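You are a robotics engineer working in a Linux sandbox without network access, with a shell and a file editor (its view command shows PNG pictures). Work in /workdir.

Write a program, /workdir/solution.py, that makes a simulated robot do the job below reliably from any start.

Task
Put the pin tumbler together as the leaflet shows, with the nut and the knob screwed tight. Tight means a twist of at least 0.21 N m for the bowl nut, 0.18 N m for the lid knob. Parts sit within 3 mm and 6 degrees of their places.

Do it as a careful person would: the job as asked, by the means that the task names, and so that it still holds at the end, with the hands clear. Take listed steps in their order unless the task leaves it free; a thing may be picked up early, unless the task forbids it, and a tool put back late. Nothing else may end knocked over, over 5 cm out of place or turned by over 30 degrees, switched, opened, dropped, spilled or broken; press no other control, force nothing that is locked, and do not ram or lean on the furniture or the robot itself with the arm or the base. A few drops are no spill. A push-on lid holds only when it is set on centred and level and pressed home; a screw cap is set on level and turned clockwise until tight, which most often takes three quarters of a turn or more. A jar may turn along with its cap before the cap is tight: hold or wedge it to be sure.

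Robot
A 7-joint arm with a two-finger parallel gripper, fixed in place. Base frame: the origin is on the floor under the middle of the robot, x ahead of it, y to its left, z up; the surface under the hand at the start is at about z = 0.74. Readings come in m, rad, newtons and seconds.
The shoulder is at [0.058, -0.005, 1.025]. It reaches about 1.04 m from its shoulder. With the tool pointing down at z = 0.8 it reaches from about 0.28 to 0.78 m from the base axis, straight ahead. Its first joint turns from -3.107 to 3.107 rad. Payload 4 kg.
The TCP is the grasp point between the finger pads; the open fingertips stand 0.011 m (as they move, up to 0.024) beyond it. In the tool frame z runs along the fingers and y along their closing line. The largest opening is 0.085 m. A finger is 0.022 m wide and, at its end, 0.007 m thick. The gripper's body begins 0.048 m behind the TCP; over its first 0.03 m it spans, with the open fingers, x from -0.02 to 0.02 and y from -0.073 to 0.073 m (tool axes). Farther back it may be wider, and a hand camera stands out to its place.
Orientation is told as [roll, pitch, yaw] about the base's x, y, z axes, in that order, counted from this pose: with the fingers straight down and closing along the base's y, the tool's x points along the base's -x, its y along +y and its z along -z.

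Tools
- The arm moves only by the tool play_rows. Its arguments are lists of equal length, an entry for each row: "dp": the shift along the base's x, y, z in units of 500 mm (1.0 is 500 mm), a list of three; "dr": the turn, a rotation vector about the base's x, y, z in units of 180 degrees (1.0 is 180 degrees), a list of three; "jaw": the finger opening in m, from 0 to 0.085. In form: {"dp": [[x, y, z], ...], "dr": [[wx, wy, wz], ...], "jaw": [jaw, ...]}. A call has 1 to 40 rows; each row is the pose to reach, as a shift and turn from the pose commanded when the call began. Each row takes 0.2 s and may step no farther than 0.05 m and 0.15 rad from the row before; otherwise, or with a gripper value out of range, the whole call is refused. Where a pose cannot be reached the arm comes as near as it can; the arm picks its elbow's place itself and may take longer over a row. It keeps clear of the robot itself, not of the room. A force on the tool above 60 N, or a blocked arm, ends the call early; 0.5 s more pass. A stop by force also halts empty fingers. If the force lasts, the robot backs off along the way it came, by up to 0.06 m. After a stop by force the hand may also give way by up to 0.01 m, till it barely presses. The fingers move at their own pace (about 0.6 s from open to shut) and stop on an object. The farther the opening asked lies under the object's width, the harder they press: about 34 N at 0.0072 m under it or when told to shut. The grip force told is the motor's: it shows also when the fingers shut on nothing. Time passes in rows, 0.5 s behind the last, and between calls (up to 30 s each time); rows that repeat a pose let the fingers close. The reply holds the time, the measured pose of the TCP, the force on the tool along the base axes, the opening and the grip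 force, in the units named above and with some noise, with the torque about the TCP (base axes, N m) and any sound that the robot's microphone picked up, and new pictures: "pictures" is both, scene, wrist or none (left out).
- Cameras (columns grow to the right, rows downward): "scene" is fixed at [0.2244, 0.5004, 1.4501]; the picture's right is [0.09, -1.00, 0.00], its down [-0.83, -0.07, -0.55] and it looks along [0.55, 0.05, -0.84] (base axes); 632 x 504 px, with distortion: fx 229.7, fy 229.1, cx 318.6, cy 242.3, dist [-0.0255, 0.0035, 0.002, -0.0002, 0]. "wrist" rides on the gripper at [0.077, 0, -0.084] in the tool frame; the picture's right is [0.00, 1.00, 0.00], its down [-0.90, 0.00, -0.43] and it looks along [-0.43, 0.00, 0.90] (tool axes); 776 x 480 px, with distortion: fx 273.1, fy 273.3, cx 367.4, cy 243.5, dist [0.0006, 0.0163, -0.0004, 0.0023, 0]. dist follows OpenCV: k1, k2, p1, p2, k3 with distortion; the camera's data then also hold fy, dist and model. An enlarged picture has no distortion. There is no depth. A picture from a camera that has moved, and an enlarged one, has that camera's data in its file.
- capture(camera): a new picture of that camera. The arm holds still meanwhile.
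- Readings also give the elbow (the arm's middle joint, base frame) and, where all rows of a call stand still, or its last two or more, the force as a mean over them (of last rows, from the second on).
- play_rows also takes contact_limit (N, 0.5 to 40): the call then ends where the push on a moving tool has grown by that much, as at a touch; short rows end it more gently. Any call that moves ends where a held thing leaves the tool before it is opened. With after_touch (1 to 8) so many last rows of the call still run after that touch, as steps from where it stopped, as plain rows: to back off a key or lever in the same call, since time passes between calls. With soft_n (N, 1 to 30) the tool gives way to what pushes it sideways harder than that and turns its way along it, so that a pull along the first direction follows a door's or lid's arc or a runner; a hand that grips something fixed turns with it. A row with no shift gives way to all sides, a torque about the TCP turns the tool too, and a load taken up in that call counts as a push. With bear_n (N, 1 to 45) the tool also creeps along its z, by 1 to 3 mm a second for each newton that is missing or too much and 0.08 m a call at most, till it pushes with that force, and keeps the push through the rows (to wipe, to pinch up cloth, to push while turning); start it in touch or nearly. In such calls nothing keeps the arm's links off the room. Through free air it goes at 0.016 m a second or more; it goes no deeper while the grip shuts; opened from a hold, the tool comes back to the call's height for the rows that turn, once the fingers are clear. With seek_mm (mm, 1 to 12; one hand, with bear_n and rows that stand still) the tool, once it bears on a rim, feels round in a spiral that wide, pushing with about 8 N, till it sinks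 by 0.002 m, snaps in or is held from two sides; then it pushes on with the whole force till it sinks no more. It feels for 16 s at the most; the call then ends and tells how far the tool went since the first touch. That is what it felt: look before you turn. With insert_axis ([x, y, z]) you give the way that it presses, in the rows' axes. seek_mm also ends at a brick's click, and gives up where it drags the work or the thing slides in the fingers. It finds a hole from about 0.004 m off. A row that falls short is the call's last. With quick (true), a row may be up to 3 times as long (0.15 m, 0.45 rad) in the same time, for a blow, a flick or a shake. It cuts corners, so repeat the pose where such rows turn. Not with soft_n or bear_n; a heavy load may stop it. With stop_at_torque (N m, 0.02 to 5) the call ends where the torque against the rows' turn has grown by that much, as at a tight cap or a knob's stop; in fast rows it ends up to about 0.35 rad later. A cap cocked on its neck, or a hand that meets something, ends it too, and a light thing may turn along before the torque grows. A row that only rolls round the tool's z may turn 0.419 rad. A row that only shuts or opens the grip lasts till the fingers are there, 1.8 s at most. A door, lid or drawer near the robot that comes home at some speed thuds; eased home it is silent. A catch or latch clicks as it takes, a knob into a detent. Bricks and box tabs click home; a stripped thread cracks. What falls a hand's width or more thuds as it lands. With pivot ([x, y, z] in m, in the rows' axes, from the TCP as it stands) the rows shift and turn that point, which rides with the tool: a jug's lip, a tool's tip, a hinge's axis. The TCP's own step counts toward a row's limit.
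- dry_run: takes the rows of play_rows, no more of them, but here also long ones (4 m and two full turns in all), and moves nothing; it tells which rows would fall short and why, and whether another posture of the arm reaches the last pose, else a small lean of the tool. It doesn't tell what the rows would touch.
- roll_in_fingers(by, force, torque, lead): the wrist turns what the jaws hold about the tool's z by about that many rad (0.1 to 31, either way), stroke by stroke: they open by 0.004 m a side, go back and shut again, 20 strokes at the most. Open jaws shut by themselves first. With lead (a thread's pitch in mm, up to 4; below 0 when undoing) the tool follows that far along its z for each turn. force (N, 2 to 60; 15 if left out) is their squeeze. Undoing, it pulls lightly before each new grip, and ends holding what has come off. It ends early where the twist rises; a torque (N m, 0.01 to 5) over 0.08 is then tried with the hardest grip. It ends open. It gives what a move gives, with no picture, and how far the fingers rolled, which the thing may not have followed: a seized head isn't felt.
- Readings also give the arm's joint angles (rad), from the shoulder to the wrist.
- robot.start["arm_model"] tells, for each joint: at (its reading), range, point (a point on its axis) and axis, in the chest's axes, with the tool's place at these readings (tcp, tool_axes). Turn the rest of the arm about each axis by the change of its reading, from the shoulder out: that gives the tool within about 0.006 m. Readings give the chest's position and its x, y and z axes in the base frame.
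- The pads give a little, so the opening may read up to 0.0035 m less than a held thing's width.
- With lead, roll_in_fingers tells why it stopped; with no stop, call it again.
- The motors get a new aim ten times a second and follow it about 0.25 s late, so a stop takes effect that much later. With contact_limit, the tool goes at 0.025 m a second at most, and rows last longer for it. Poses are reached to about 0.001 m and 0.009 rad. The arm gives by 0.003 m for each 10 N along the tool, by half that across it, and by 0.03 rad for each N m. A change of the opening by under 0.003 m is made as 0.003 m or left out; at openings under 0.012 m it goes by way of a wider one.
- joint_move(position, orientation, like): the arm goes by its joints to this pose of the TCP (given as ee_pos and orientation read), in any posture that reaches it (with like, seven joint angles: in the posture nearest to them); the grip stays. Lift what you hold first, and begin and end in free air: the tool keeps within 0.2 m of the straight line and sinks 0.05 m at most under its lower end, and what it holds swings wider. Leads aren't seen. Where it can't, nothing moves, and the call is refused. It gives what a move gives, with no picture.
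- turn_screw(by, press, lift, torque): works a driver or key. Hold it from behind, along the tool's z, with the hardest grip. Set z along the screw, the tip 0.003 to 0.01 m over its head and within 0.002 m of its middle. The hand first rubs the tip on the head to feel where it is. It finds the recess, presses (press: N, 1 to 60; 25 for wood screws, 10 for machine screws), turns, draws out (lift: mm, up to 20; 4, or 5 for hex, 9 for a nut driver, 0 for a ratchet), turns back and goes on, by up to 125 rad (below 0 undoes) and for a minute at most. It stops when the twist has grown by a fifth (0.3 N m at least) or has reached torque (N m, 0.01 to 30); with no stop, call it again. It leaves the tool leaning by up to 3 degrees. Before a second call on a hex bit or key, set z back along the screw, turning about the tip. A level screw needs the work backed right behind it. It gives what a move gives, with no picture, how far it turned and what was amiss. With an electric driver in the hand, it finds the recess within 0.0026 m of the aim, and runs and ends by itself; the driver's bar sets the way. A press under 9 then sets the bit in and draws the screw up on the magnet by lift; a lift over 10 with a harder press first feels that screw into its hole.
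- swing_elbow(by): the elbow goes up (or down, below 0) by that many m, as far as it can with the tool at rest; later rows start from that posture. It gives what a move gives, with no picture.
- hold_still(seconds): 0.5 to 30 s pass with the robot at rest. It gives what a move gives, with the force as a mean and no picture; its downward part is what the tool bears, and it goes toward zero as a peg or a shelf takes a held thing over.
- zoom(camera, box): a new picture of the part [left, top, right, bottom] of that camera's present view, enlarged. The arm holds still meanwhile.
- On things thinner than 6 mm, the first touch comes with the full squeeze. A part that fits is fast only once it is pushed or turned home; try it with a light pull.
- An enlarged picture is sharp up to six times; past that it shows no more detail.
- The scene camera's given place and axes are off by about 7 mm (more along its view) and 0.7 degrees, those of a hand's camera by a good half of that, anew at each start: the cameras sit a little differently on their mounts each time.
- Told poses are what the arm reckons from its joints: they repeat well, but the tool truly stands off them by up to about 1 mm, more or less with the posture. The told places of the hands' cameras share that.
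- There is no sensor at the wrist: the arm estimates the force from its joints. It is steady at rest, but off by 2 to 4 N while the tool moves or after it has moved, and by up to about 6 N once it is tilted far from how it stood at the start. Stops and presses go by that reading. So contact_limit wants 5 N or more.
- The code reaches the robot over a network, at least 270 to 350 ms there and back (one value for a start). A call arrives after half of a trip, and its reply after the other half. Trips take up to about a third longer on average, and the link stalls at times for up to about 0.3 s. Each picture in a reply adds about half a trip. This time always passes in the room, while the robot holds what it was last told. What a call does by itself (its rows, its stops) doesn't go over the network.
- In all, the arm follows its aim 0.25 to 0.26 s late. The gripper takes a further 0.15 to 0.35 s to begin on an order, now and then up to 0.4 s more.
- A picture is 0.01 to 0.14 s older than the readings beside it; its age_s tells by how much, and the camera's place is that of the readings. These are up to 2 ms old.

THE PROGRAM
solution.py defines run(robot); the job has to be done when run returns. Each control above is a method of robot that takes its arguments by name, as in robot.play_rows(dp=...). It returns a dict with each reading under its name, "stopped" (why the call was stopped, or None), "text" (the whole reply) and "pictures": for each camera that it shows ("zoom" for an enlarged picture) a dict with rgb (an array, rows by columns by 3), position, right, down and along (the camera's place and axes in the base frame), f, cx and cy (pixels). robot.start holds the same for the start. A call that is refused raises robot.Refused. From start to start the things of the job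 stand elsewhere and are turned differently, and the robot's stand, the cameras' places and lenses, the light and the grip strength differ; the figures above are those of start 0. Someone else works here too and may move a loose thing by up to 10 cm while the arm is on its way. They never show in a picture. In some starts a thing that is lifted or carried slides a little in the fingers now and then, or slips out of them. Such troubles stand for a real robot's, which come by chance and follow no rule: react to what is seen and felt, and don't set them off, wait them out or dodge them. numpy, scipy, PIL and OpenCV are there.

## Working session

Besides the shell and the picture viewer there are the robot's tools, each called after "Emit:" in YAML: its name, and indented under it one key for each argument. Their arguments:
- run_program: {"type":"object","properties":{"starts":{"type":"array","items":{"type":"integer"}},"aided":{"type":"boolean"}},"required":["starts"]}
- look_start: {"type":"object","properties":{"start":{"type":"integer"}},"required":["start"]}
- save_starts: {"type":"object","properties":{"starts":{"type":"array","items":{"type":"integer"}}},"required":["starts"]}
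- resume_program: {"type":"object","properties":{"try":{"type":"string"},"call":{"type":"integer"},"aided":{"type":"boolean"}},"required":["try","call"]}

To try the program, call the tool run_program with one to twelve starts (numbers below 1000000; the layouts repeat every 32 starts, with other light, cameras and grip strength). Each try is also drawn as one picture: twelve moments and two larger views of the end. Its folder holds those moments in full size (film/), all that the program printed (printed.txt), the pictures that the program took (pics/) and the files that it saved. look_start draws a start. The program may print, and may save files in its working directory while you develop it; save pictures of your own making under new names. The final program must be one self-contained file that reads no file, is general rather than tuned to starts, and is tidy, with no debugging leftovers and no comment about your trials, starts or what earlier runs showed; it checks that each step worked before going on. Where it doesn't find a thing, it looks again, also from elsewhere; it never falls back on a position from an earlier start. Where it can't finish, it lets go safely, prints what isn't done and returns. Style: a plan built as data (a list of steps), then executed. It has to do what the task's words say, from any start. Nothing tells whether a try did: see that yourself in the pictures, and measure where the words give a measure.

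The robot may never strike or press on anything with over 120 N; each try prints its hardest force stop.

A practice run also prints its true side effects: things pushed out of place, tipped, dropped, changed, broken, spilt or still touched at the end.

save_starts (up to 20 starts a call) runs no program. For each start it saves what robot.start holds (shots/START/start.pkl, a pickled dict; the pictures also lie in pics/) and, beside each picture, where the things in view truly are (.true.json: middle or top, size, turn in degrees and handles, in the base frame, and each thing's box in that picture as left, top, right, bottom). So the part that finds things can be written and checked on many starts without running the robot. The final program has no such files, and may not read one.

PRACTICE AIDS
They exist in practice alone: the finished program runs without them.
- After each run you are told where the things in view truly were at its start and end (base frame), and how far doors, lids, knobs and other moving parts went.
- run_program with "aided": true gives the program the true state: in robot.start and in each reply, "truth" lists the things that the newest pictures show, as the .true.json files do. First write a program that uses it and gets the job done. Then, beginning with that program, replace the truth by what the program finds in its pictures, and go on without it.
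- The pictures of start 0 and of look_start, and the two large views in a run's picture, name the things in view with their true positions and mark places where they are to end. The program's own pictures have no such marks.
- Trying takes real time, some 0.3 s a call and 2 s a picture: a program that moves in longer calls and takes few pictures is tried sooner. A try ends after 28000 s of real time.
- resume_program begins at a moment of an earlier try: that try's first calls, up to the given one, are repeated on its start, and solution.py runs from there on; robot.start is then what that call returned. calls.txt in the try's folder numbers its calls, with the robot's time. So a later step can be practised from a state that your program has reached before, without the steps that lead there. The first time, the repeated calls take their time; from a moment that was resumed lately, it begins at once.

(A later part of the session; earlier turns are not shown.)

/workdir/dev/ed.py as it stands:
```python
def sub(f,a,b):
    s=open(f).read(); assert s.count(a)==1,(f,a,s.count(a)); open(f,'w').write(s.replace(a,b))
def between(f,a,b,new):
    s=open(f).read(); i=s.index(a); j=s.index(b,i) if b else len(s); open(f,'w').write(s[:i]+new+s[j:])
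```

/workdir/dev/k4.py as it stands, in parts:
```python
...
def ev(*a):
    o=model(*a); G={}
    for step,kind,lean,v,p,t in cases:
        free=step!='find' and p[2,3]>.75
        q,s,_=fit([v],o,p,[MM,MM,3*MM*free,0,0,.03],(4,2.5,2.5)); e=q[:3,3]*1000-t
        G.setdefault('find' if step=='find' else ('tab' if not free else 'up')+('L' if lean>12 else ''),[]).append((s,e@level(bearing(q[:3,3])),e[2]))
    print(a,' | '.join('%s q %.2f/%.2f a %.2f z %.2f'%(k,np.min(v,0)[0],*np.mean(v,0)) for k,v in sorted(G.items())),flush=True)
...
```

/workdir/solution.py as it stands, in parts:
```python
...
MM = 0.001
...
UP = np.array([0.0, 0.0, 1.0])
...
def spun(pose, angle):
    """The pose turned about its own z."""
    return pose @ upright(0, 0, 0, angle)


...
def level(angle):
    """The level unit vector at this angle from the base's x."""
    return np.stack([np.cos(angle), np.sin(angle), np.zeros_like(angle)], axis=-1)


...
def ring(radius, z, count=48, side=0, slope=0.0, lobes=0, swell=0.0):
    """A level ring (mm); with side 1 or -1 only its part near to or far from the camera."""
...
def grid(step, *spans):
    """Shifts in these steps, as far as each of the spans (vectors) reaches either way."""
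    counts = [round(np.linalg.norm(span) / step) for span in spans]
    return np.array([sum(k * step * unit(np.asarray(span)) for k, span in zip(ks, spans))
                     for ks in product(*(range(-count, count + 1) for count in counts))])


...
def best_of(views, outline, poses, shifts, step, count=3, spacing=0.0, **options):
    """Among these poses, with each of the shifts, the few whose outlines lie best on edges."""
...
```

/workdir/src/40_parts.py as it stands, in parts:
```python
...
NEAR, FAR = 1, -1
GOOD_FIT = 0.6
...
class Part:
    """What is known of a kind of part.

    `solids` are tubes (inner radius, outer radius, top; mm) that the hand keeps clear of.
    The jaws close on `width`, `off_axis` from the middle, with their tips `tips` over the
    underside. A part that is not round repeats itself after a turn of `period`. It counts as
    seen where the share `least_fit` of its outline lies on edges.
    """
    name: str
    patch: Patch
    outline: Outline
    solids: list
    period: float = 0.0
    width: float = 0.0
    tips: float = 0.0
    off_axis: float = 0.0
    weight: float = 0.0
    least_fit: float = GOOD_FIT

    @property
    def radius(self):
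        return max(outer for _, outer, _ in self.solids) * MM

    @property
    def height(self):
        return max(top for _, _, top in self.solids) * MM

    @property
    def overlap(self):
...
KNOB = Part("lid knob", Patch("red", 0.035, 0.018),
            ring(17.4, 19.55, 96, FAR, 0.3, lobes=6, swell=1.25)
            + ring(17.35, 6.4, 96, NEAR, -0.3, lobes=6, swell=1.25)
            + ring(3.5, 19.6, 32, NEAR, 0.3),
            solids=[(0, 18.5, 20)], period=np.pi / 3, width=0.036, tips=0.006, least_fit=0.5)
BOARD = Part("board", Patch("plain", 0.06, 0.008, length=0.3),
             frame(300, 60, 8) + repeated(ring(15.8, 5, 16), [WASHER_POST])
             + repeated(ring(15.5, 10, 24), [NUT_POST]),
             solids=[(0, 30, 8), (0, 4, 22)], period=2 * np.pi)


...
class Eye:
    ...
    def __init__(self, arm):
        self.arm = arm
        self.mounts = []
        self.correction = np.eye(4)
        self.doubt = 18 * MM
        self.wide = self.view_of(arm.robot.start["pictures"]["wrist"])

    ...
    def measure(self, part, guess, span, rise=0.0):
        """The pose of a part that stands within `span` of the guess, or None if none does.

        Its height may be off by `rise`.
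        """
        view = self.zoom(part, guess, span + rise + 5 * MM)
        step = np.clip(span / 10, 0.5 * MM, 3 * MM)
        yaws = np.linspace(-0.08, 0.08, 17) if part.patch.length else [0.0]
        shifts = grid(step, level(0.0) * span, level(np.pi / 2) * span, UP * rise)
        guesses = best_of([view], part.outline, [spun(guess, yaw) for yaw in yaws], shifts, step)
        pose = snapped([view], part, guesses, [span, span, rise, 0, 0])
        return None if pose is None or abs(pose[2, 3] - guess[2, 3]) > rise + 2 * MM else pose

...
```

```bash
cd /workdir && cat dev/off.py && sed -i 's/(4,2.5,2.5))/(6,4,2.5,2.5))/' dev/k4.py && time python dev/k4.py "[(17.4,19.55,1.25,17.35,6.4,3.5,19.6),(17.35,19.9,1.25,17.35,7.5,3.4,19.9),(17.35,19.9,1.25,17.35,7,3.5,19.6),(17.35,19.9,1.25,17.35,7.25,3.45,19.9)]"
```

```text
import glob,pickle,time,sys,json,re
from PIL import Image
exec(''.join(open(f).read() for f in sorted(glob.glob('src/[1-6]*.py'))))
np.set_printoptions(precision=2,suppress=True,linewidth=200)
NOM=np.array([[0,-0.9026,-0.4305,0.0767],[1,0,0,0],[0,-0.4305,0.9026,-0.0847],[0,0,0,1.]])
class Run:
    def __init__(s,d):
        s.d=d; s.fs=sorted(f for f in glob.glob(d+'/pics/*.png') if 'scene' not in f); s.log=open(d+'/log.txt').read().split('\n')
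        s.corr,s.mount=np.eye(4),NOM
        for l in s.log:
            if 'CORR' in l:
                a,b=l.split('CORR ')[1].split(']] [['); s.corr=np.array(eval(a+']]')); s.mount=np.array(eval('[['+b))
    def view(s,n,opening=.085,corr=None):
        f=s.fs[n]; c=json.load(open(f.replace('.png','.json'))); c['rgb']=np.array(Image.open(f).convert('RGB'))
        return View(c,s.mount,s.corr if corr is None else corr,opening)
def draw(v,o,p,k=1,crop=None):
    im=cv2.resize(v.rgb,None,fx=k,fy=k,interpolation=cv2.INTER_CUBIC); px=o.seen_in(v,p)[1]
    for q in px: cv2.circle(im,tuple(int(x) for x in np.rint((q+.5)*k-.5)),1,(255,0,255),-1)
    if crop:
        c=((px.min(0)+px.max(0))/2*k).astype(int); im=np.pad(im,((crop[1],crop[1]),(crop[0],crop[0]),(0,0)))[c[1]+crop[1]//2:c[1]+crop[1]//2+crop[1],c[0]+crop[0]//2:c[0]+crop[0]//2+crop[0]]
    return im
def sheet(tiles,cols,f='pics/a.png'):
    tiles=list(tiles)
    while len(tiles)%cols: tiles.append(tiles[0]*0)
    Image.fromarray(np.vstack([np.hstack(tiles[i:i+cols]) for i in range(0,len(tiles),cols)])).save(f)
def fmt(p):
    return 'None' if p is None else '%s yaw %.1f tilt %.1f'%(p[:3,3]*1000,np.degrees(yaw_of(p)),np.degrees(tilt_of(p)))
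203
(17.4, 19.55, 1.25, 17.35, 6.4, 3.5, 19.6) find q 0.62/0.85 a -0.43 z 0.00 | tab q 0.83/0.90 a -0.52 z 0.00 | tabL q 0.77/0.85 a -0.60 z 0.00 | up q 0.76/0.87 a -0.82 z -0.39 | upL q 0.69/0.83 a -0.30 z 0.37
(17.35, 19.9, 1.25, 17.35, 7.5, 3.4, 19.9) find q 0.79/0.92 a -0.39 z 0.00 | tab q 0.75/0.89 a -0.23 z 0.00 | tabL q 0.74/0.87 a -0.49 z 0.00 | up q 0.81/0.90 a -0.15 z 0.01 | upL q 0.73/0.85 a -0.19 z 0.39
(17.35, 19.9, 1.25, 17.35, 7, 3.5, 19.6) find q 0.80/0.88 a -0.43 z 0.00 | tab q 0.86/0.92 a -0.32 z 0.00 | tabL q 0.76/0.85 a -0.51 z 0.00 | up q 0.77/0.92 a -0.59 z -0.43 | upL q 0.70/0.84 a -0.24 z 0.29
(17.35, 19.9, 1.25, 17.35, 7.25, 3.45, 19.9) find q 0.81/0.90 a -0.41 z 0.00 | tab q 0.81/0.91 a -0.26 z 0.00 | tabL q 0.73/0.86 a -0.50 z 0.00 | up q 0.77/0.89 a -0.36 z -0.20 | upL q 0.69/0.84 a -0.20 z 0.37
real	0m11.834s
user	0m11.058s
sys	0m0.803s
```

```bash
cd /workdir && python - <<'E'
exec(open('dev/ed.py').read())
f='src/40_parts.py'
sub(f,'self.doubt = 18 * MM','self.doubt = 24 * MM')
sub(f,'''            ring(17.4, 19.55, 96, FAR, 0.3, lobes=6, swell=1.25)
            + ring(17.35, 6.4, 96, NEAR, -0.3, lobes=6, swell=1.25)
            + ring(3.5, 19.6, 32, NEAR, 0.3),
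            solids=[(0, 18.5, 20)], period=np.pi / 3, width=0.036, tips=0.006, least_fit=0.5)
''','''            ring(17.35, 19.9, 96, FAR, 0.3, lobes=6, swell=1.25)
            + ring(17.35, 7.5, 96, NEAR, -0.3, lobes=6, swell=1.25)
            + ring(3.4, 19.9, 32, NEAR, 0.3),
            solids=[(0, 18.5, 20)], period=np.pi / 3, width=0.036, tips=0.006, least_fit=0.5,
            yaws=tuple(np.arange(6) * np.pi / 18))
''')
sub(f,'''             solids=[(0, 30, 8), (0, 4, 22)], period=2 * np.pi)
''','''             solids=[(0, 30, 8), (0, 4, 22)], period=2 * np.pi,
             yaws=tuple(np.linspace(-0.08, 0.08, 17)))
''')
sub(f,'''    least_fit: float = GOOD_FIT

''','''    least_fit: float = GOOD_FIT
    yaws: tuple = (0.0,)

''')
sub(f,'''    seen where the share `least_fit` of its outline lies on edges.
''','''    seen where the share `least_fit` of its outline lies on edges, and it is looked for turned
    by each of the `yaws`.
''')
sub(f,'''        yaws = np.linspace(-0.08, 0.08, 17) if part.patch.length else [0.0]
        shifts = grid(step, level(0.0) * span, level(np.pi / 2) * span, UP * rise)
        guesses = best_of([view], part.outline, [spun(guess, yaw) for yaw in yaws], shifts, step)
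''','''        poses = [spun(guess, yaw) for yaw in part.yaws]
        shifts = grid(step, level(0.0) * span, level(np.pi / 2) * span, UP * rise)
        guesses = best_of([view], part.outline, poses, shifts, step)
''')
E
cat src/*.py dev/log.py > solution.py && python -c "import solution" && awk 'length>100' src/*.py | wc -l; rm -f log.txt; ls
```

```text
0
dev
pics
runs
shots
solution.py
src
src_v15
start0
```

Emit:
run_program:
  starts: [130,131,132,133,134,135,136,137,138,139,140,141]
  aided: true

```text
start 130: the program ran to its end; ended at 753 s after 253 calls; force stops 0; side effects: none; picture: runs/025_start130/film.png
truly, at the start (base frame, m): coil spring middle [0.41, 0.18, 0.767], turned -42.0 degrees; coil spring middle [0.44, 0.153, 0.767], turned -42.0 degrees; coil spring middle [0.47, 0.127, 0.767], turned -42.0 degrees; coil spring middle [0.5, 0.1, 0.767], turned -42.0 degrees; motor deck middle [0.203, 0.481, 0.815], turned -155.0 degrees; tumbler bowl middle [0.303, 0.705, 0.782], turned 124.0 degrees; thick washer middle [0.534, 0.07, 0.756], turned -42.0 degrees; tumbler lid middle [0.687, 0.217, 0.751], turned -175.0 degrees; bowl nut middle [0.582, 0.027, 0.753], turned -42.0 degrees; lid knob middle [0.827, 0.065, 0.75], turned -79.0 degrees; spring board middle [0.504, 0.097, 0.749], turned -42.0 degrees; tumbler base middle [0.474, 0.375, 0.771], turned -45.0 degrees
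truly, at the end (base frame, m): coil spring middle [0.533, 0.375, 0.809], turned 44.0 degrees; coil spring middle [0.414, 0.375, 0.809], turned 45.0 degrees; coil spring middle [0.474, 0.316, 0.809], turned 34.0 degrees; motor deck middle [0.474, 0.375, 0.875], turned 136.0 degrees; tumbler bowl middle [0.474, 0.375, 0.874], turned 112.0 degrees; thick washer middle [0.473, 0.375, 0.896], turned 24.0 degrees; tumbler lid middle [0.475, 0.375, 0.921], turned -148.0 degrees; bowl nut middle [0.474, 0.375, 0.904], turned 17.0 degrees; lid knob middle [0.474, 0.375, 0.942], turned -82.0 degrees; spring board middle [0.504, 0.097, 0.749], turned -42.0 degrees; tumbler base middle [0.474, 0.375, 0.771], turned -45.0 degrees
The pin tumbler is put together.

start 131: the program ran to its end; ended at 747 s after 252 calls; force stops 0; side effects: none; picture: runs/025_start131/film.png
truly, at the start (base frame, m): coil spring middle [0.402, 0.229, 0.767], turned -44.0 degrees; coil spring middle [0.431, 0.201, 0.767], turned -44.0 degrees; coil spring middle [0.459, 0.174, 0.767], turned -44.0 degrees; coil spring middle [0.488, 0.146, 0.767], turned -44.0 degrees; motor deck middle [0.155, 0.52, 0.815], turned 36.0 degrees; tumbler bowl middle [0.347, 0.784, 0.782], turned -40.0 degrees; thick washer middle [0.52, 0.114, 0.756], turned -44.0 degrees; tumbler lid middle [0.642, 0.248, 0.751], turned 16.0 degrees; bowl nut middle [0.567, 0.069, 0.753], turned -44.0 degrees; lid knob middle [0.769, 0.094, 0.75], turned -85.0 degrees; spring board middle [0.491, 0.142, 0.749], turned -44.0 degrees
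truly, at the end (base frame, m): coil spring middle [0.498, 0.41, 0.809], turned 43.0 degrees; coil spring middle [0.438, 0.351, 0.809], turned 45.0 degrees; motor deck middle [0.438, 0.41, 0.875], turned 46.0 degrees; tumbler bowl middle [0.438, 0.41, 0.874], turned -48.0 degrees; thick washer middle [0.438, 0.41, 0.896], turned 30.0 degrees; tumbler lid middle [0.439, 0.41, 0.921], turned 42.0 degrees; bowl nut middle [0.438, 0.41, 0.904], turned 20.0 degrees; lid knob middle [0.438, 0.41, 0.942], turned -92.0 degrees; spring board middle [0.491, 0.142, 0.749], turned -44.0 degrees; tumbler base middle [0.438, 0.41, 0.771], turned -45.0 degrees
The pin tumbler is put together.

start 132: the program ran to its end; ended at 786 s after 270 calls; force stops 0; side effects: none; picture: runs/025_start132/film.png
truly, at the start (base frame, m): coil spring middle [0.516, 0.124, 0.767], turned -38.0 degrees; coil spring middle [0.548, 0.099, 0.767], turned -38.0 degrees; coil spring middle [0.58, 0.075, 0.767], turned -38.0 degrees; coil spring middle [0.611, 0.05, 0.767], turned -38.0 degrees; motor deck middle [0.312, 0.406, 0.815], turned -132.0 degrees; tumbler bowl middle [0.374, 0.675, 0.782], turned 2.0 degrees; thick washer middle [0.647, 0.023, 0.756], turned -38.0 degrees; tumbler lid middle [0.717, 0.179, 0.751], turned -53.0 degrees; bowl nut middle [0.698, -0.017, 0.753], turned -38.0 degrees; lid knob middle [0.849, 0.084, 0.75], turned -178.0 degrees; tumbler base middle [0.544, 0.375, 0.771], turned -45.0 degrees; spring board middle [0.615, 0.047, 0.749], turned -38.0 degrees
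truly, at the end (base frame, m): coil spring middle [0.485, 0.375, 0.809], turned 15.0 degrees; coil spring middle [0.544, 0.316, 0.809], turned 36.0 degrees; motor deck middle [0.544, 0.375, 0.875], turned -134.0 degrees; tumbler bowl middle [0.544, 0.375, 0.874], turned -2.0 degrees; thick washer middle [0.544, 0.375, 0.896], turned 26.0 degrees; tumbler lid middle [0.545, 0.375, 0.921], turned -29.0 degrees; bowl nut middle [0.544, 0.375, 0.904], turned 11.0 degrees; lid knob middle [0.544, 0.375, 0.942], turned 167.0 degrees; spring board middle [0.615, 0.047, 0.749], turned -38.0 degrees; tumbler base middle [0.544, 0.375, 0.771], turned -45.0 degrees
put spring 3: the spring has slipped out of the fingers
The pin tumbler is put together.

start 133: the program ran to its end; ended at 830 s after 277 calls; force stops 0; side effects: none; picture: runs/025_start133/film.png
truly, at the start (base frame, m): coil spring middle [0.452, 0.276, 0.767], turned -53.0 degrees; coil spring middle [0.476, 0.244, 0.767], turned -53.0 degrees; coil spring middle [0.5, 0.213, 0.767], turned -53.0 degrees; coil spring middle [0.525, 0.181, 0.767], turned -53.0 degrees; motor deck middle [0.259, 0.48, 0.815], turned 170.0 degrees; tumbler bowl middle [0.398, 0.766, 0.782], turned -4.0 degrees; thick washer middle [0.552, 0.145, 0.756], turned -53.0 degrees; tumbler lid middle [0.697, 0.274, 0.751], turned -125.0 degrees; bowl nut middle [0.591, 0.093, 0.753], turned -53.0 degrees; lid knob middle [0.718, 0.09, 0.75], turned 72.0 degrees; spring board middle [0.528, 0.177, 0.749], turned -53.0 degrees; tumbler base middle [0.509, 0.41, 0.771], turned -45.0 degrees
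truly, at the end (base frame, m): coil spring middle [0.568, 0.411, 0.809], turned -128.0 degrees; coil spring middle [0.51, 0.351, 0.809], turned 43.0 degrees; motor deck middle [0.509, 0.41, 0.875], turned 136.0 degrees; tumbler bowl middle [0.509, 0.41, 0.874], turned -10.0 degrees; thick washer middle [0.509, 0.41, 0.896], turned 24.0 degrees; tumbler lid middle [0.509, 0.411, 0.921], turned -102.0 degrees; bowl nut middle [0.509, 0.41, 0.904], turned 14.0 degrees; lid knob middle [0.509, 0.41, 0.942], turned 65.0 degrees; spring board middle [0.528, 0.177, 0.749], turned -53.0 degrees; tumbler base middle [0.509, 0.41, 0.771], turned -45.0 degrees
put bowl: the bowl has slipped out of the fingers
The pin tumbler is put together.

start 134: the program ran to its end; ended at 801 s after 261 calls; force stops 0; side effects: none; picture: runs/025_start134/film.png
truly, at the start (base frame, m): coil spring middle [0.527, 0.202, 0.767], turned -46.0 degrees; coil spring middle [0.555, 0.174, 0.767], turned -46.0 degrees; coil spring middle [0.583, 0.145, 0.767], turned -46.0 degrees; coil spring middle [0.611, 0.116, 0.767], turned -46.0 degrees; motor deck middle [0.26, 0.462, 0.815], turned -115.0 degrees; tumbler bowl middle [0.388, 0.625, 0.782], turned -42.0 degrees; thick washer middle [0.643, 0.084, 0.756], turned -46.0 degrees; tumbler lid middle [0.734, 0.32, 0.751], turned 138.0 degrees; bowl nut middle [0.688, 0.038, 0.753], turned -46.0 degrees; lid knob middle [0.876, 0.179, 0.75], turned 107.0 degrees
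truly, at the end (base frame, m): coil spring middle [0.604, 0.446, 0.809], turned 45.0 degrees; coil spring middle [0.545, 0.386, 0.809], turned 43.0 degrees; motor deck middle [0.544, 0.446, 0.875], turned -134.0 degrees; tumbler bowl middle [0.545, 0.445, 0.874], turned -72.0 degrees; thick washer middle [0.545, 0.446, 0.896], turned 28.0 degrees; tumbler lid middle [0.545, 0.445, 0.921], turned 158.0 degrees; bowl nut middle [0.544, 0.446, 0.904], turned 19.0 degrees; lid knob middle [0.544, 0.446, 0.942], turned 96.0 degrees; spring board middle [0.615, 0.113, 0.749], turned -46.0 degrees
The pin tumbler is put together.

start 135: the program ran to its end; ended at 745 s after 260 calls; force stops 0; side effects: none; picture: runs/025_start135/film.png
truly, at the start (base frame, m): coil spring middle [0.545, 0.131, 0.767], turned -51.0 degrees; coil spring middle [0.57, 0.1, 0.767], turned -51.0 degrees; coil spring middle [0.595, 0.069, 0.767], turned -51.0 degrees; coil spring middle [0.621, 0.038, 0.767], turned -51.0 degrees; motor deck middle [0.315, 0.401, 0.815], turned -135.0 degrees; tumbler bowl middle [0.443, 0.555, 0.782], turned -45.0 degrees; thick washer middle [0.649, 0.003, 0.756], turned -51.0 degrees; tumbler lid middle [0.789, 0.188, 0.751], turned -162.0 degrees; bowl nut middle [0.69, -0.047, 0.753], turned -51.0 degrees; lid knob middle [0.917, 0.056, 0.75], turned 162.0 degrees; tumbler base middle [0.58, 0.34, 0.771], turned -45.0 degrees
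truly, at the end (base frame, m): coil spring middle [0.579, 0.399, 0.809], turned 42.0 degrees; coil spring middle [0.58, 0.28, 0.809], turned 21.0 degrees; motor deck middle [0.58, 0.34, 0.875], turned -134.0 degrees; tumbler bowl middle [0.579, 0.339, 0.874], turned -73.0 degrees; thick washer middle [0.579, 0.339, 0.896], turned 17.0 degrees; tumbler lid middle [0.58, 0.34, 0.921], turned -143.0 degrees; bowl nut middle [0.58, 0.34, 0.904], turned 6.0 degrees; lid knob middle [0.58, 0.34, 0.942], turned 149.0 degrees; spring board middle [0.624, 0.034, 0.749], turned -51.0 degrees; tumbler base middle [0.58, 0.34, 0.771], turned -45.0 degrees
The pin tumbler is put together.

start 136: the program ran to its end; ended at 797 s after 282 calls; force stops 0; side effects: none; picture: runs/025_start136/film.png
truly, at the start (base frame, m): coil spring middle [0.496, 0.258, 0.767], turned -41.0 degrees; coil spring middle [0.525, 0.231, 0.767], turned -41.0 degrees; coil spring middle [0.555, 0.205, 0.767], turned -41.0 degrees; coil spring middle [0.585, 0.178, 0.767], turned -41.0 degrees; motor deck middle [0.283, 0.46, 0.815], turned -134.0 degrees; tumbler bowl middle [0.436, 0.635, 0.782], turned 39.0 degrees; thick washer middle [0.619, 0.149, 0.756], turned -41.0 degrees; tumbler lid middle [0.777, 0.292, 0.751], turned -57.0 degrees; bowl nut middle [0.668, 0.105, 0.753], turned -41.0 degrees; lid knob middle [0.871, 0.102, 0.75], turned -152.0 degrees
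truly, at the end (base frame, m): coil spring middle [0.58, 0.351, 0.809], turned 28.0 degrees; motor deck middle [0.58, 0.41, 0.875], turned -134.0 degrees; tumbler bowl middle [0.58, 0.411, 0.874], turned 14.0 degrees; thick washer middle [0.58, 0.411, 0.896], turned 24.0 degrees; tumbler lid middle [0.581, 0.411, 0.921], turned -36.0 degrees; bowl nut middle [0.58, 0.41, 0.904], turned 15.0 degrees; lid knob middle [0.58, 0.41, 0.942], turned -169.0 degrees; spring board middle [0.589, 0.175, 0.749], turned -41.0 degrees; tumbler base middle [0.58, 0.41, 0.771], turned -45.0 degrees
The pin tumbler is put together.

start 137: the program ran to its end; ended at 933 s after 371 calls; force stops 0; side effects: none; picture: runs/025_start137/film.png
truly, at the start (base frame, m): coil spring middle [0.533, 0.175, 0.767], turned -43.0 degrees; coil spring middle [0.562, 0.148, 0.767], turned -43.0 degrees; coil spring middle [0.591, 0.121, 0.767], turned -43.0 degrees; coil spring middle [0.62, 0.093, 0.767], turned -43.0 degrees; motor deck middle [0.334, 0.429, 0.815], turned 131.0 degrees; tumbler bowl middle [0.39, 0.67, 0.782], turned -119.0 degrees; thick washer middle [0.653, 0.063, 0.756], turned -43.0 degrees; tumbler lid middle [0.824, 0.282, 0.751], turned -101.0 degrees; bowl nut middle [0.7, 0.018, 0.753], turned -43.0 degrees; lid knob middle [0.803, 0.016, 0.75], turned -159.0 degrees; spring board middle [0.624, 0.09, 0.749], turned -43.0 degrees; tumbler base middle [0.58, 0.41, 0.771], turned -45.0 degrees
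truly, at the end (base frame, m): coil spring middle [0.52, 0.41, 0.809], turned 46.0 degrees; coil spring middle [0.58, 0.351, 0.809], turned 37.0 degrees; motor deck middle [0.58, 0.41, 0.875], turned 136.0 degrees; tumbler bowl middle [0.579, 0.41, 0.874], turned -132.0 degrees; thick washer middle [0.58, 0.41, 0.896], turned -132.0 degrees; tumbler lid middle [0.581, 0.41, 0.921], turned -81.0 degrees; bowl nut middle [0.58, 0.41, 0.904], turned 14.0 degrees; lid knob middle [0.58, 0.41, 0.942], turned -167.0 degrees; spring board middle [0.623, 0.089, 0.749], turned -43.0 degrees; tumbler base middle [0.58, 0.41, 0.771], turned -45.0 degrees
put spring 1: the spring has slipped out of the fingers
put washer: the washer does not go down to its place
put washer: the fingers have missed the washer
The pin tumbler is put together.

start 138: the program ran to its end; ended at 832 s after 291 calls; force stops 0; side effects: none; picture: runs/025_start138/film.png
truly, at the start (base frame, m): coil spring middle [0.476, 0.166, 0.767], turned -43.0 degrees; coil spring middle [0.505, 0.139, 0.767], turned -43.0 degrees; coil spring middle [0.535, 0.112, 0.767], turned -43.0 degrees; coil spring middle [0.564, 0.085, 0.767], turned -43.0 degrees; motor deck middle [0.219, 0.401, 0.815], turned -11.0 degrees; tumbler bowl middle [0.327, 0.59, 0.782], turned -47.0 degrees; thick washer middle [0.597, 0.054, 0.756], turned -43.0 degrees; tumbler lid middle [0.693, 0.205, 0.751], turned -53.0 degrees; bowl nut middle [0.645, 0.01, 0.753], turned -43.0 degrees; lid knob middle [0.807, 0.025, 0.75], turned 37.0 degrees; tumbler base middle [0.509, 0.34, 0.771], turned -45.0 degrees; spring board middle [0.568, 0.081, 0.749], turned -43.0 degrees
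truly, at the end (base frame, m): coil spring middle [0.568, 0.34, 0.809], turned 35.0 degrees; coil spring middle [0.51, 0.28, 0.809], turned 14.0 degrees; motor deck middle [0.509, 0.34, 0.875], turned -44.0 degrees; tumbler bowl middle [0.509, 0.34, 0.874], turned -85.0 degrees; thick washer middle [0.508, 0.34, 0.896], turned 22.0 degrees; tumbler lid middle [0.509, 0.34, 0.921], turned -29.0 degrees; bowl nut middle [0.509, 0.34, 0.904], turned 11.0 degrees; lid knob middle [0.509, 0.34, 0.942], turned 13.0 degrees; spring board middle [0.568, 0.081, 0.749], turned -43.0 degrees; tumbler base middle [0.509, 0.34, 0.771], turned -45.0 degrees
put spring 4: the spring has slipped out of the fingers
put lid: the lid has slipped out of the fingers
The pin tumbler is put together.

start 139: the program ran to its end; ended at 746 s after 253 calls; force stops 0; side effects: none; picture: runs/025_start139/film.png
truly, at the start (base frame, m): coil spring middle [0.495, 0.091, 0.767], turned -47.0 degrees; coil spring middle [0.523, 0.062, 0.767], turned -47.0 degrees; coil spring middle [0.55, 0.033, 0.767], turned -47.0 degrees; coil spring middle [0.577, 0.004, 0.767], turned -47.0 degrees; motor deck middle [0.278, 0.374, 0.815], turned -47.0 degrees; tumbler bowl middle [0.315, 0.633, 0.782], turned -37.0 degrees; thick washer middle [0.608, -0.029, 0.756], turned -47.0 degrees; tumbler lid middle [0.657, 0.176, 0.751], turned 124.0 degrees; bowl nut middle [0.653, -0.077, 0.753], turned -47.0 degrees; lid knob middle [0.733, -0.024, 0.75], turned -20.0 degrees; tumbler base middle [0.509, 0.339, 0.771], turned -45.0 degrees; spring board middle [0.581, 0.0, 0.749], turned -47.0 degrees
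truly, at the end (base frame, m): coil spring middle [0.509, 0.399, 0.809], turned 43.0 degrees; coil spring middle [0.45, 0.339, 0.809], turned 44.0 degrees; coil spring middle [0.51, 0.28, 0.809], turned 15.0 degrees; motor deck middle [0.509, 0.339, 0.875], turned -44.0 degrees; tumbler bowl middle [0.509, 0.34, 0.874], turned -72.0 degrees; thick washer middle [0.509, 0.34, 0.896], turned 23.0 degrees; tumbler lid middle [0.509, 0.34, 0.921], turned 147.0 degrees; bowl nut middle [0.509, 0.339, 0.904], turned 16.0 degrees; lid knob middle [0.509, 0.339, 0.942], turned -24.0 degrees; spring board middle [0.581, 0.0, 0.749], turned -47.0 degrees; tumbler base middle [0.509, 0.339, 0.771], turned -45.0 degrees
The pin tumbler is put together.

start 140: the program ran to its end; ended at 809 s after 262 calls; force stops 0; side effects: none; picture: runs/025_start140/film.png
truly, at the start (base frame, m): coil spring middle [0.52, 0.238, 0.767], turned -39.0 degrees; coil spring middle [0.551, 0.213, 0.767], turned -39.0 degrees; coil spring middle [0.582, 0.188, 0.767], turned -39.0 degrees; coil spring middle [0.613, 0.163, 0.767], turned -39.0 degrees; motor deck middle [0.312, 0.469, 0.815], turned 121.0 degrees; tumbler bowl middle [0.486, 0.619, 0.782], turned -86.0 degrees; thick washer middle [0.648, 0.134, 0.756], turned -39.0 degrees; tumbler lid middle [0.833, 0.275, 0.751], turned -52.0 degrees; bowl nut middle [0.699, 0.093, 0.753], turned -39.0 degrees; lid knob middle [0.843, 0.069, 0.75], turned 0.0 degrees; spring board middle [0.617, 0.16, 0.749], turned -39.0 degrees; tumbler base middle [0.615, 0.375, 0.771], turned -45.0 degrees
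truly, at the end (base frame, m): coil spring middle [0.616, 0.315, 0.809], turned 28.0 degrees; motor deck middle [0.615, 0.375, 0.875], turned 136.0 degrees; tumbler bowl middle [0.615, 0.375, 0.874], turned -123.0 degrees; thick washer middle [0.615, 0.375, 0.896], turned 17.0 degrees; tumbler lid middle [0.616, 0.375, 0.921], turned -33.0 degrees; bowl nut middle [0.615, 0.375, 0.904], turned 9.0 degrees; lid knob middle [0.615, 0.375, 0.942], turned -18.0 degrees; spring board middle [0.617, 0.16, 0.749], turned -39.0 degrees; tumbler base middle [0.615, 0.375, 0.771], turned -45.0 degrees
The pin tumbler is put together.

start 141: the program ran to its end; ended at 759 s after 260 calls; force stops 0; side effects: none; picture: runs/025_start141/film.png
truly, at the start (base frame, m): coil spring middle [0.534, 0.204, 0.767], turned -44.0 degrees; coil spring middle [0.563, 0.176, 0.767], turned -44.0 degrees; coil spring middle [0.592, 0.149, 0.767], turned -44.0 degrees; coil spring middle [0.621, 0.121, 0.767], turned -44.0 degrees; motor deck middle [0.327, 0.496, 0.815], turned 179.0 degrees; tumbler bowl middle [0.524, 0.796, 0.782], turned 64.0 degrees; thick washer middle [0.653, 0.09, 0.756], turned -44.0 degrees; tumbler lid middle [0.749, 0.263, 0.751], turned -11.0 degrees; bowl nut middle [0.7, 0.045, 0.753], turned -44.0 degrees; lid knob middle [0.824, 0.082, 0.75], turned -52.0 degrees; tumbler base middle [0.58, 0.41, 0.771], turned -45.0 degrees
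truly, at the end (base frame, m): coil spring middle [0.52, 0.411, 0.809], turned 43.0 degrees; coil spring middle [0.579, 0.351, 0.809], turned 34.0 degrees; motor deck middle [0.579, 0.411, 0.875], turned 135.0 degrees; tumbler bowl middle [0.58, 0.41, 0.874], turned 62.0 degrees; thick washer middle [0.58, 0.41, 0.896], turned 23.0 degrees; tumbler lid middle [0.58, 0.411, 0.921], turned 5.0 degrees; bowl nut middle [0.579, 0.411, 0.904], turned 3.0 degrees; lid knob middle [0.579, 0.411, 0.942], turned -73.0 degrees; spring board middle [0.624, 0.118, 0.749], turned -44.0 degrees; tumbler base middle [0.58, 0.41, 0.771], turned -45.0 degrees
The pin tumbler is put together.
```

```bash
cd /workdir && python dev/stat.py 025 && python dev/anom.py 025
```

```text
calib n 12 min [ 0.92 -2.3  -3.1  -9.9  -0.4  -0.2  -0.1 ] max [0.95 1.8  2.6  8.1  0.2  0.6  0.2 ] sd [0.01 1.12 1.65 5.17 0.18 0.24 0.11]
find base 12 [(0.95, '025_start130#4'), (0.96, '025_start133#4'), (0.96, '025_start136#4')] | rejected 0 []
find motor deck 12 [(1.0, '025_start130#9'), (1.0, '025_start131#9'), (1.0, '025_start132#9')] | rejected 4 [(0.24, '025_start136#9'), (0.26, '025_start134#9'), (0.27, '025_start137#9'), (0.35, '025_start138#9')]
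find bowl 12 [(0.99, '025_start141#11'), (1.0, '025_start130#10'), (1.0, '025_start131#10')] | rejected 0 []
find lid 12 [(0.88, '025_start140#11'), (0.97, '025_start137#12'), (0.99, '025_start133#11')] | rejected 0 []
find lid knob 12 [(0.8, '025_start136#13'), (0.86, '025_start134#13'), (0.87, '025_start130#12')] | rejected 0 []
find board 12 [(0.98, '025_start131#13'), (0.98, '025_start134#14'), (1.0, '025_start130#13')] | rejected 0 []
held spring 144 q min 0.69 p5 0.76 xy max 1.9 | None: []
    lean 0 5 141 dz mean -0.1 min -1.0 max 1.1
    lean 22 60 3 dz mean -0.9 min -1.6 max -0.4
held motor deck 35 q min 0.95 p5 0.96 xy max 1.6 | None: []
    lean 0 5 35 dz mean 0.5 min -0.6 max 2.5
held bowl 34 q min 0.88 p5 0.90 xy max 1.7 | None: []
    lean 0 5 28 dz mean 0.8 min 0.1 max 3.4
    lean 15 22 3 dz mean 1.0 min 0.5 max 1.8
    lean 22 60 3 dz mean 1.1 min 0.5 max 1.9
held washer 33 q min 0.70 p5 0.80 xy max 1.2 | None: [(0.34, '025_start137#63'), (0.31, '025_start137#64'), (0.3, '025_start137#65'), (0.31, '025_start137#66'), (0.33, '025_start137#67'), (0.29, '025_start137#68')]
    lean 0 5 33 dz mean 0.2 min -0.7 max 0.9
held bowl nut 36 q min 0.70 p5 0.77 xy max 1.7 | None: []
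    lean 0 5 36 dz mean -0.0 min -1.3 max 1.0
held lid 36 q min 0.84 p5 0.86 xy max 1.6 | None: []
    lean 0 5 21 dz mean 0.1 min -0.6 max 1.0
    lean 5 15 9 dz mean 0.5 min -0.1 max 1.4
    lean 15 22 6 dz mean -0.1 min -0.5 max 0.4
held lid knob 27 q min 0.67 p5 0.83 xy max 1.7 | None: []
    lean 0 5 5 dz mean 0.2 min -0.3 max 0.7
    lean 5 15 12 dz mean -0.4 min -1.4 max 1.4
    lean 15 22 9 dz mean -0.5 min -1.5 max 0.4
    lean 22 60 1 dz mean 1.9 min 1.9 max 1.9
measure spring 150 q min 0.71 p5 0.75 xy max 1.6 | None: []
measure base 51 q min 0.68 p5 0.71 xy max 1.6 | None: []
measure motor deck 37 q min 0.94 p5 0.96 xy max 1.4 | None: []
measure bowl 66 q min 0.81 p5 0.91 xy max 1.5 | None: []
measure washer 35 q min 0.78 p5 0.80 xy max 1.6 | None: []
measure bowl nut 87 q min 0.68 p5 0.73 xy max 2.2 | None: []
measure lid 50 q min 0.79 p5 0.84 xy max 1.6 | None: [(0.33, '025_start138#83')]
measure lid knob 67 q min 0.75 p5 0.82 xy max 1.3 | None: []
025_start130 Fmax 9 put motor deck | 
025_start131 Fmax 7 put motor deck | 
025_start132 Fmax 7 put motor deck | put spring 3 heard thud | stopp
025_start133 Fmax 6 put motor deck | put bowl heard thud | stopp ; MOVED tumbler bowl in put bowl ; put bowl:22 calls ; lid slid 6.4
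025_start134 Fmax 7 put motor deck | 
025_start135 Fmax 6 put motor deck | 
025_start136 Fmax 6 put motor deck | put lid knob:27 calls
025_start137 Fmax 9 put motor deck | washer #63 None q0.34 ; washer #64 None q0.31 ; washer #65 None q0.30 ; washer #66 None q0.31 ; washer #67 None q0.33 ; washer #68 None q0.29 ; washer #69 None q0.32 ; washer #70 None q0.29 ; washer #71 None q0.31 ; washer #72 None q0.28 ; washer #73 None q0.31 ; washer #74 None q0.30 ; washer #75 None q0.28 ; washer #76 None q0.31 ; washer #77 None q0.34 ; washer #78 None q0.33 ; washer #79 None q0.33 ; washer #80 None q0.27 ; washer #81 None q0.38 ; MOVED thick washer in put washer ; put washer:83 calls
025_start138 Fmax 7 put spring 3 | MOVED tumbler lid in put lid ; lid #83 None q0.33 ; put lid:28 calls
025_start139 Fmax 7 put motor deck | spring slid 5.6 ; lid slid 5.5
025_start140 Fmax 6 put motor deck | 
025_start141 Fmax 8 put motor deck | 
```

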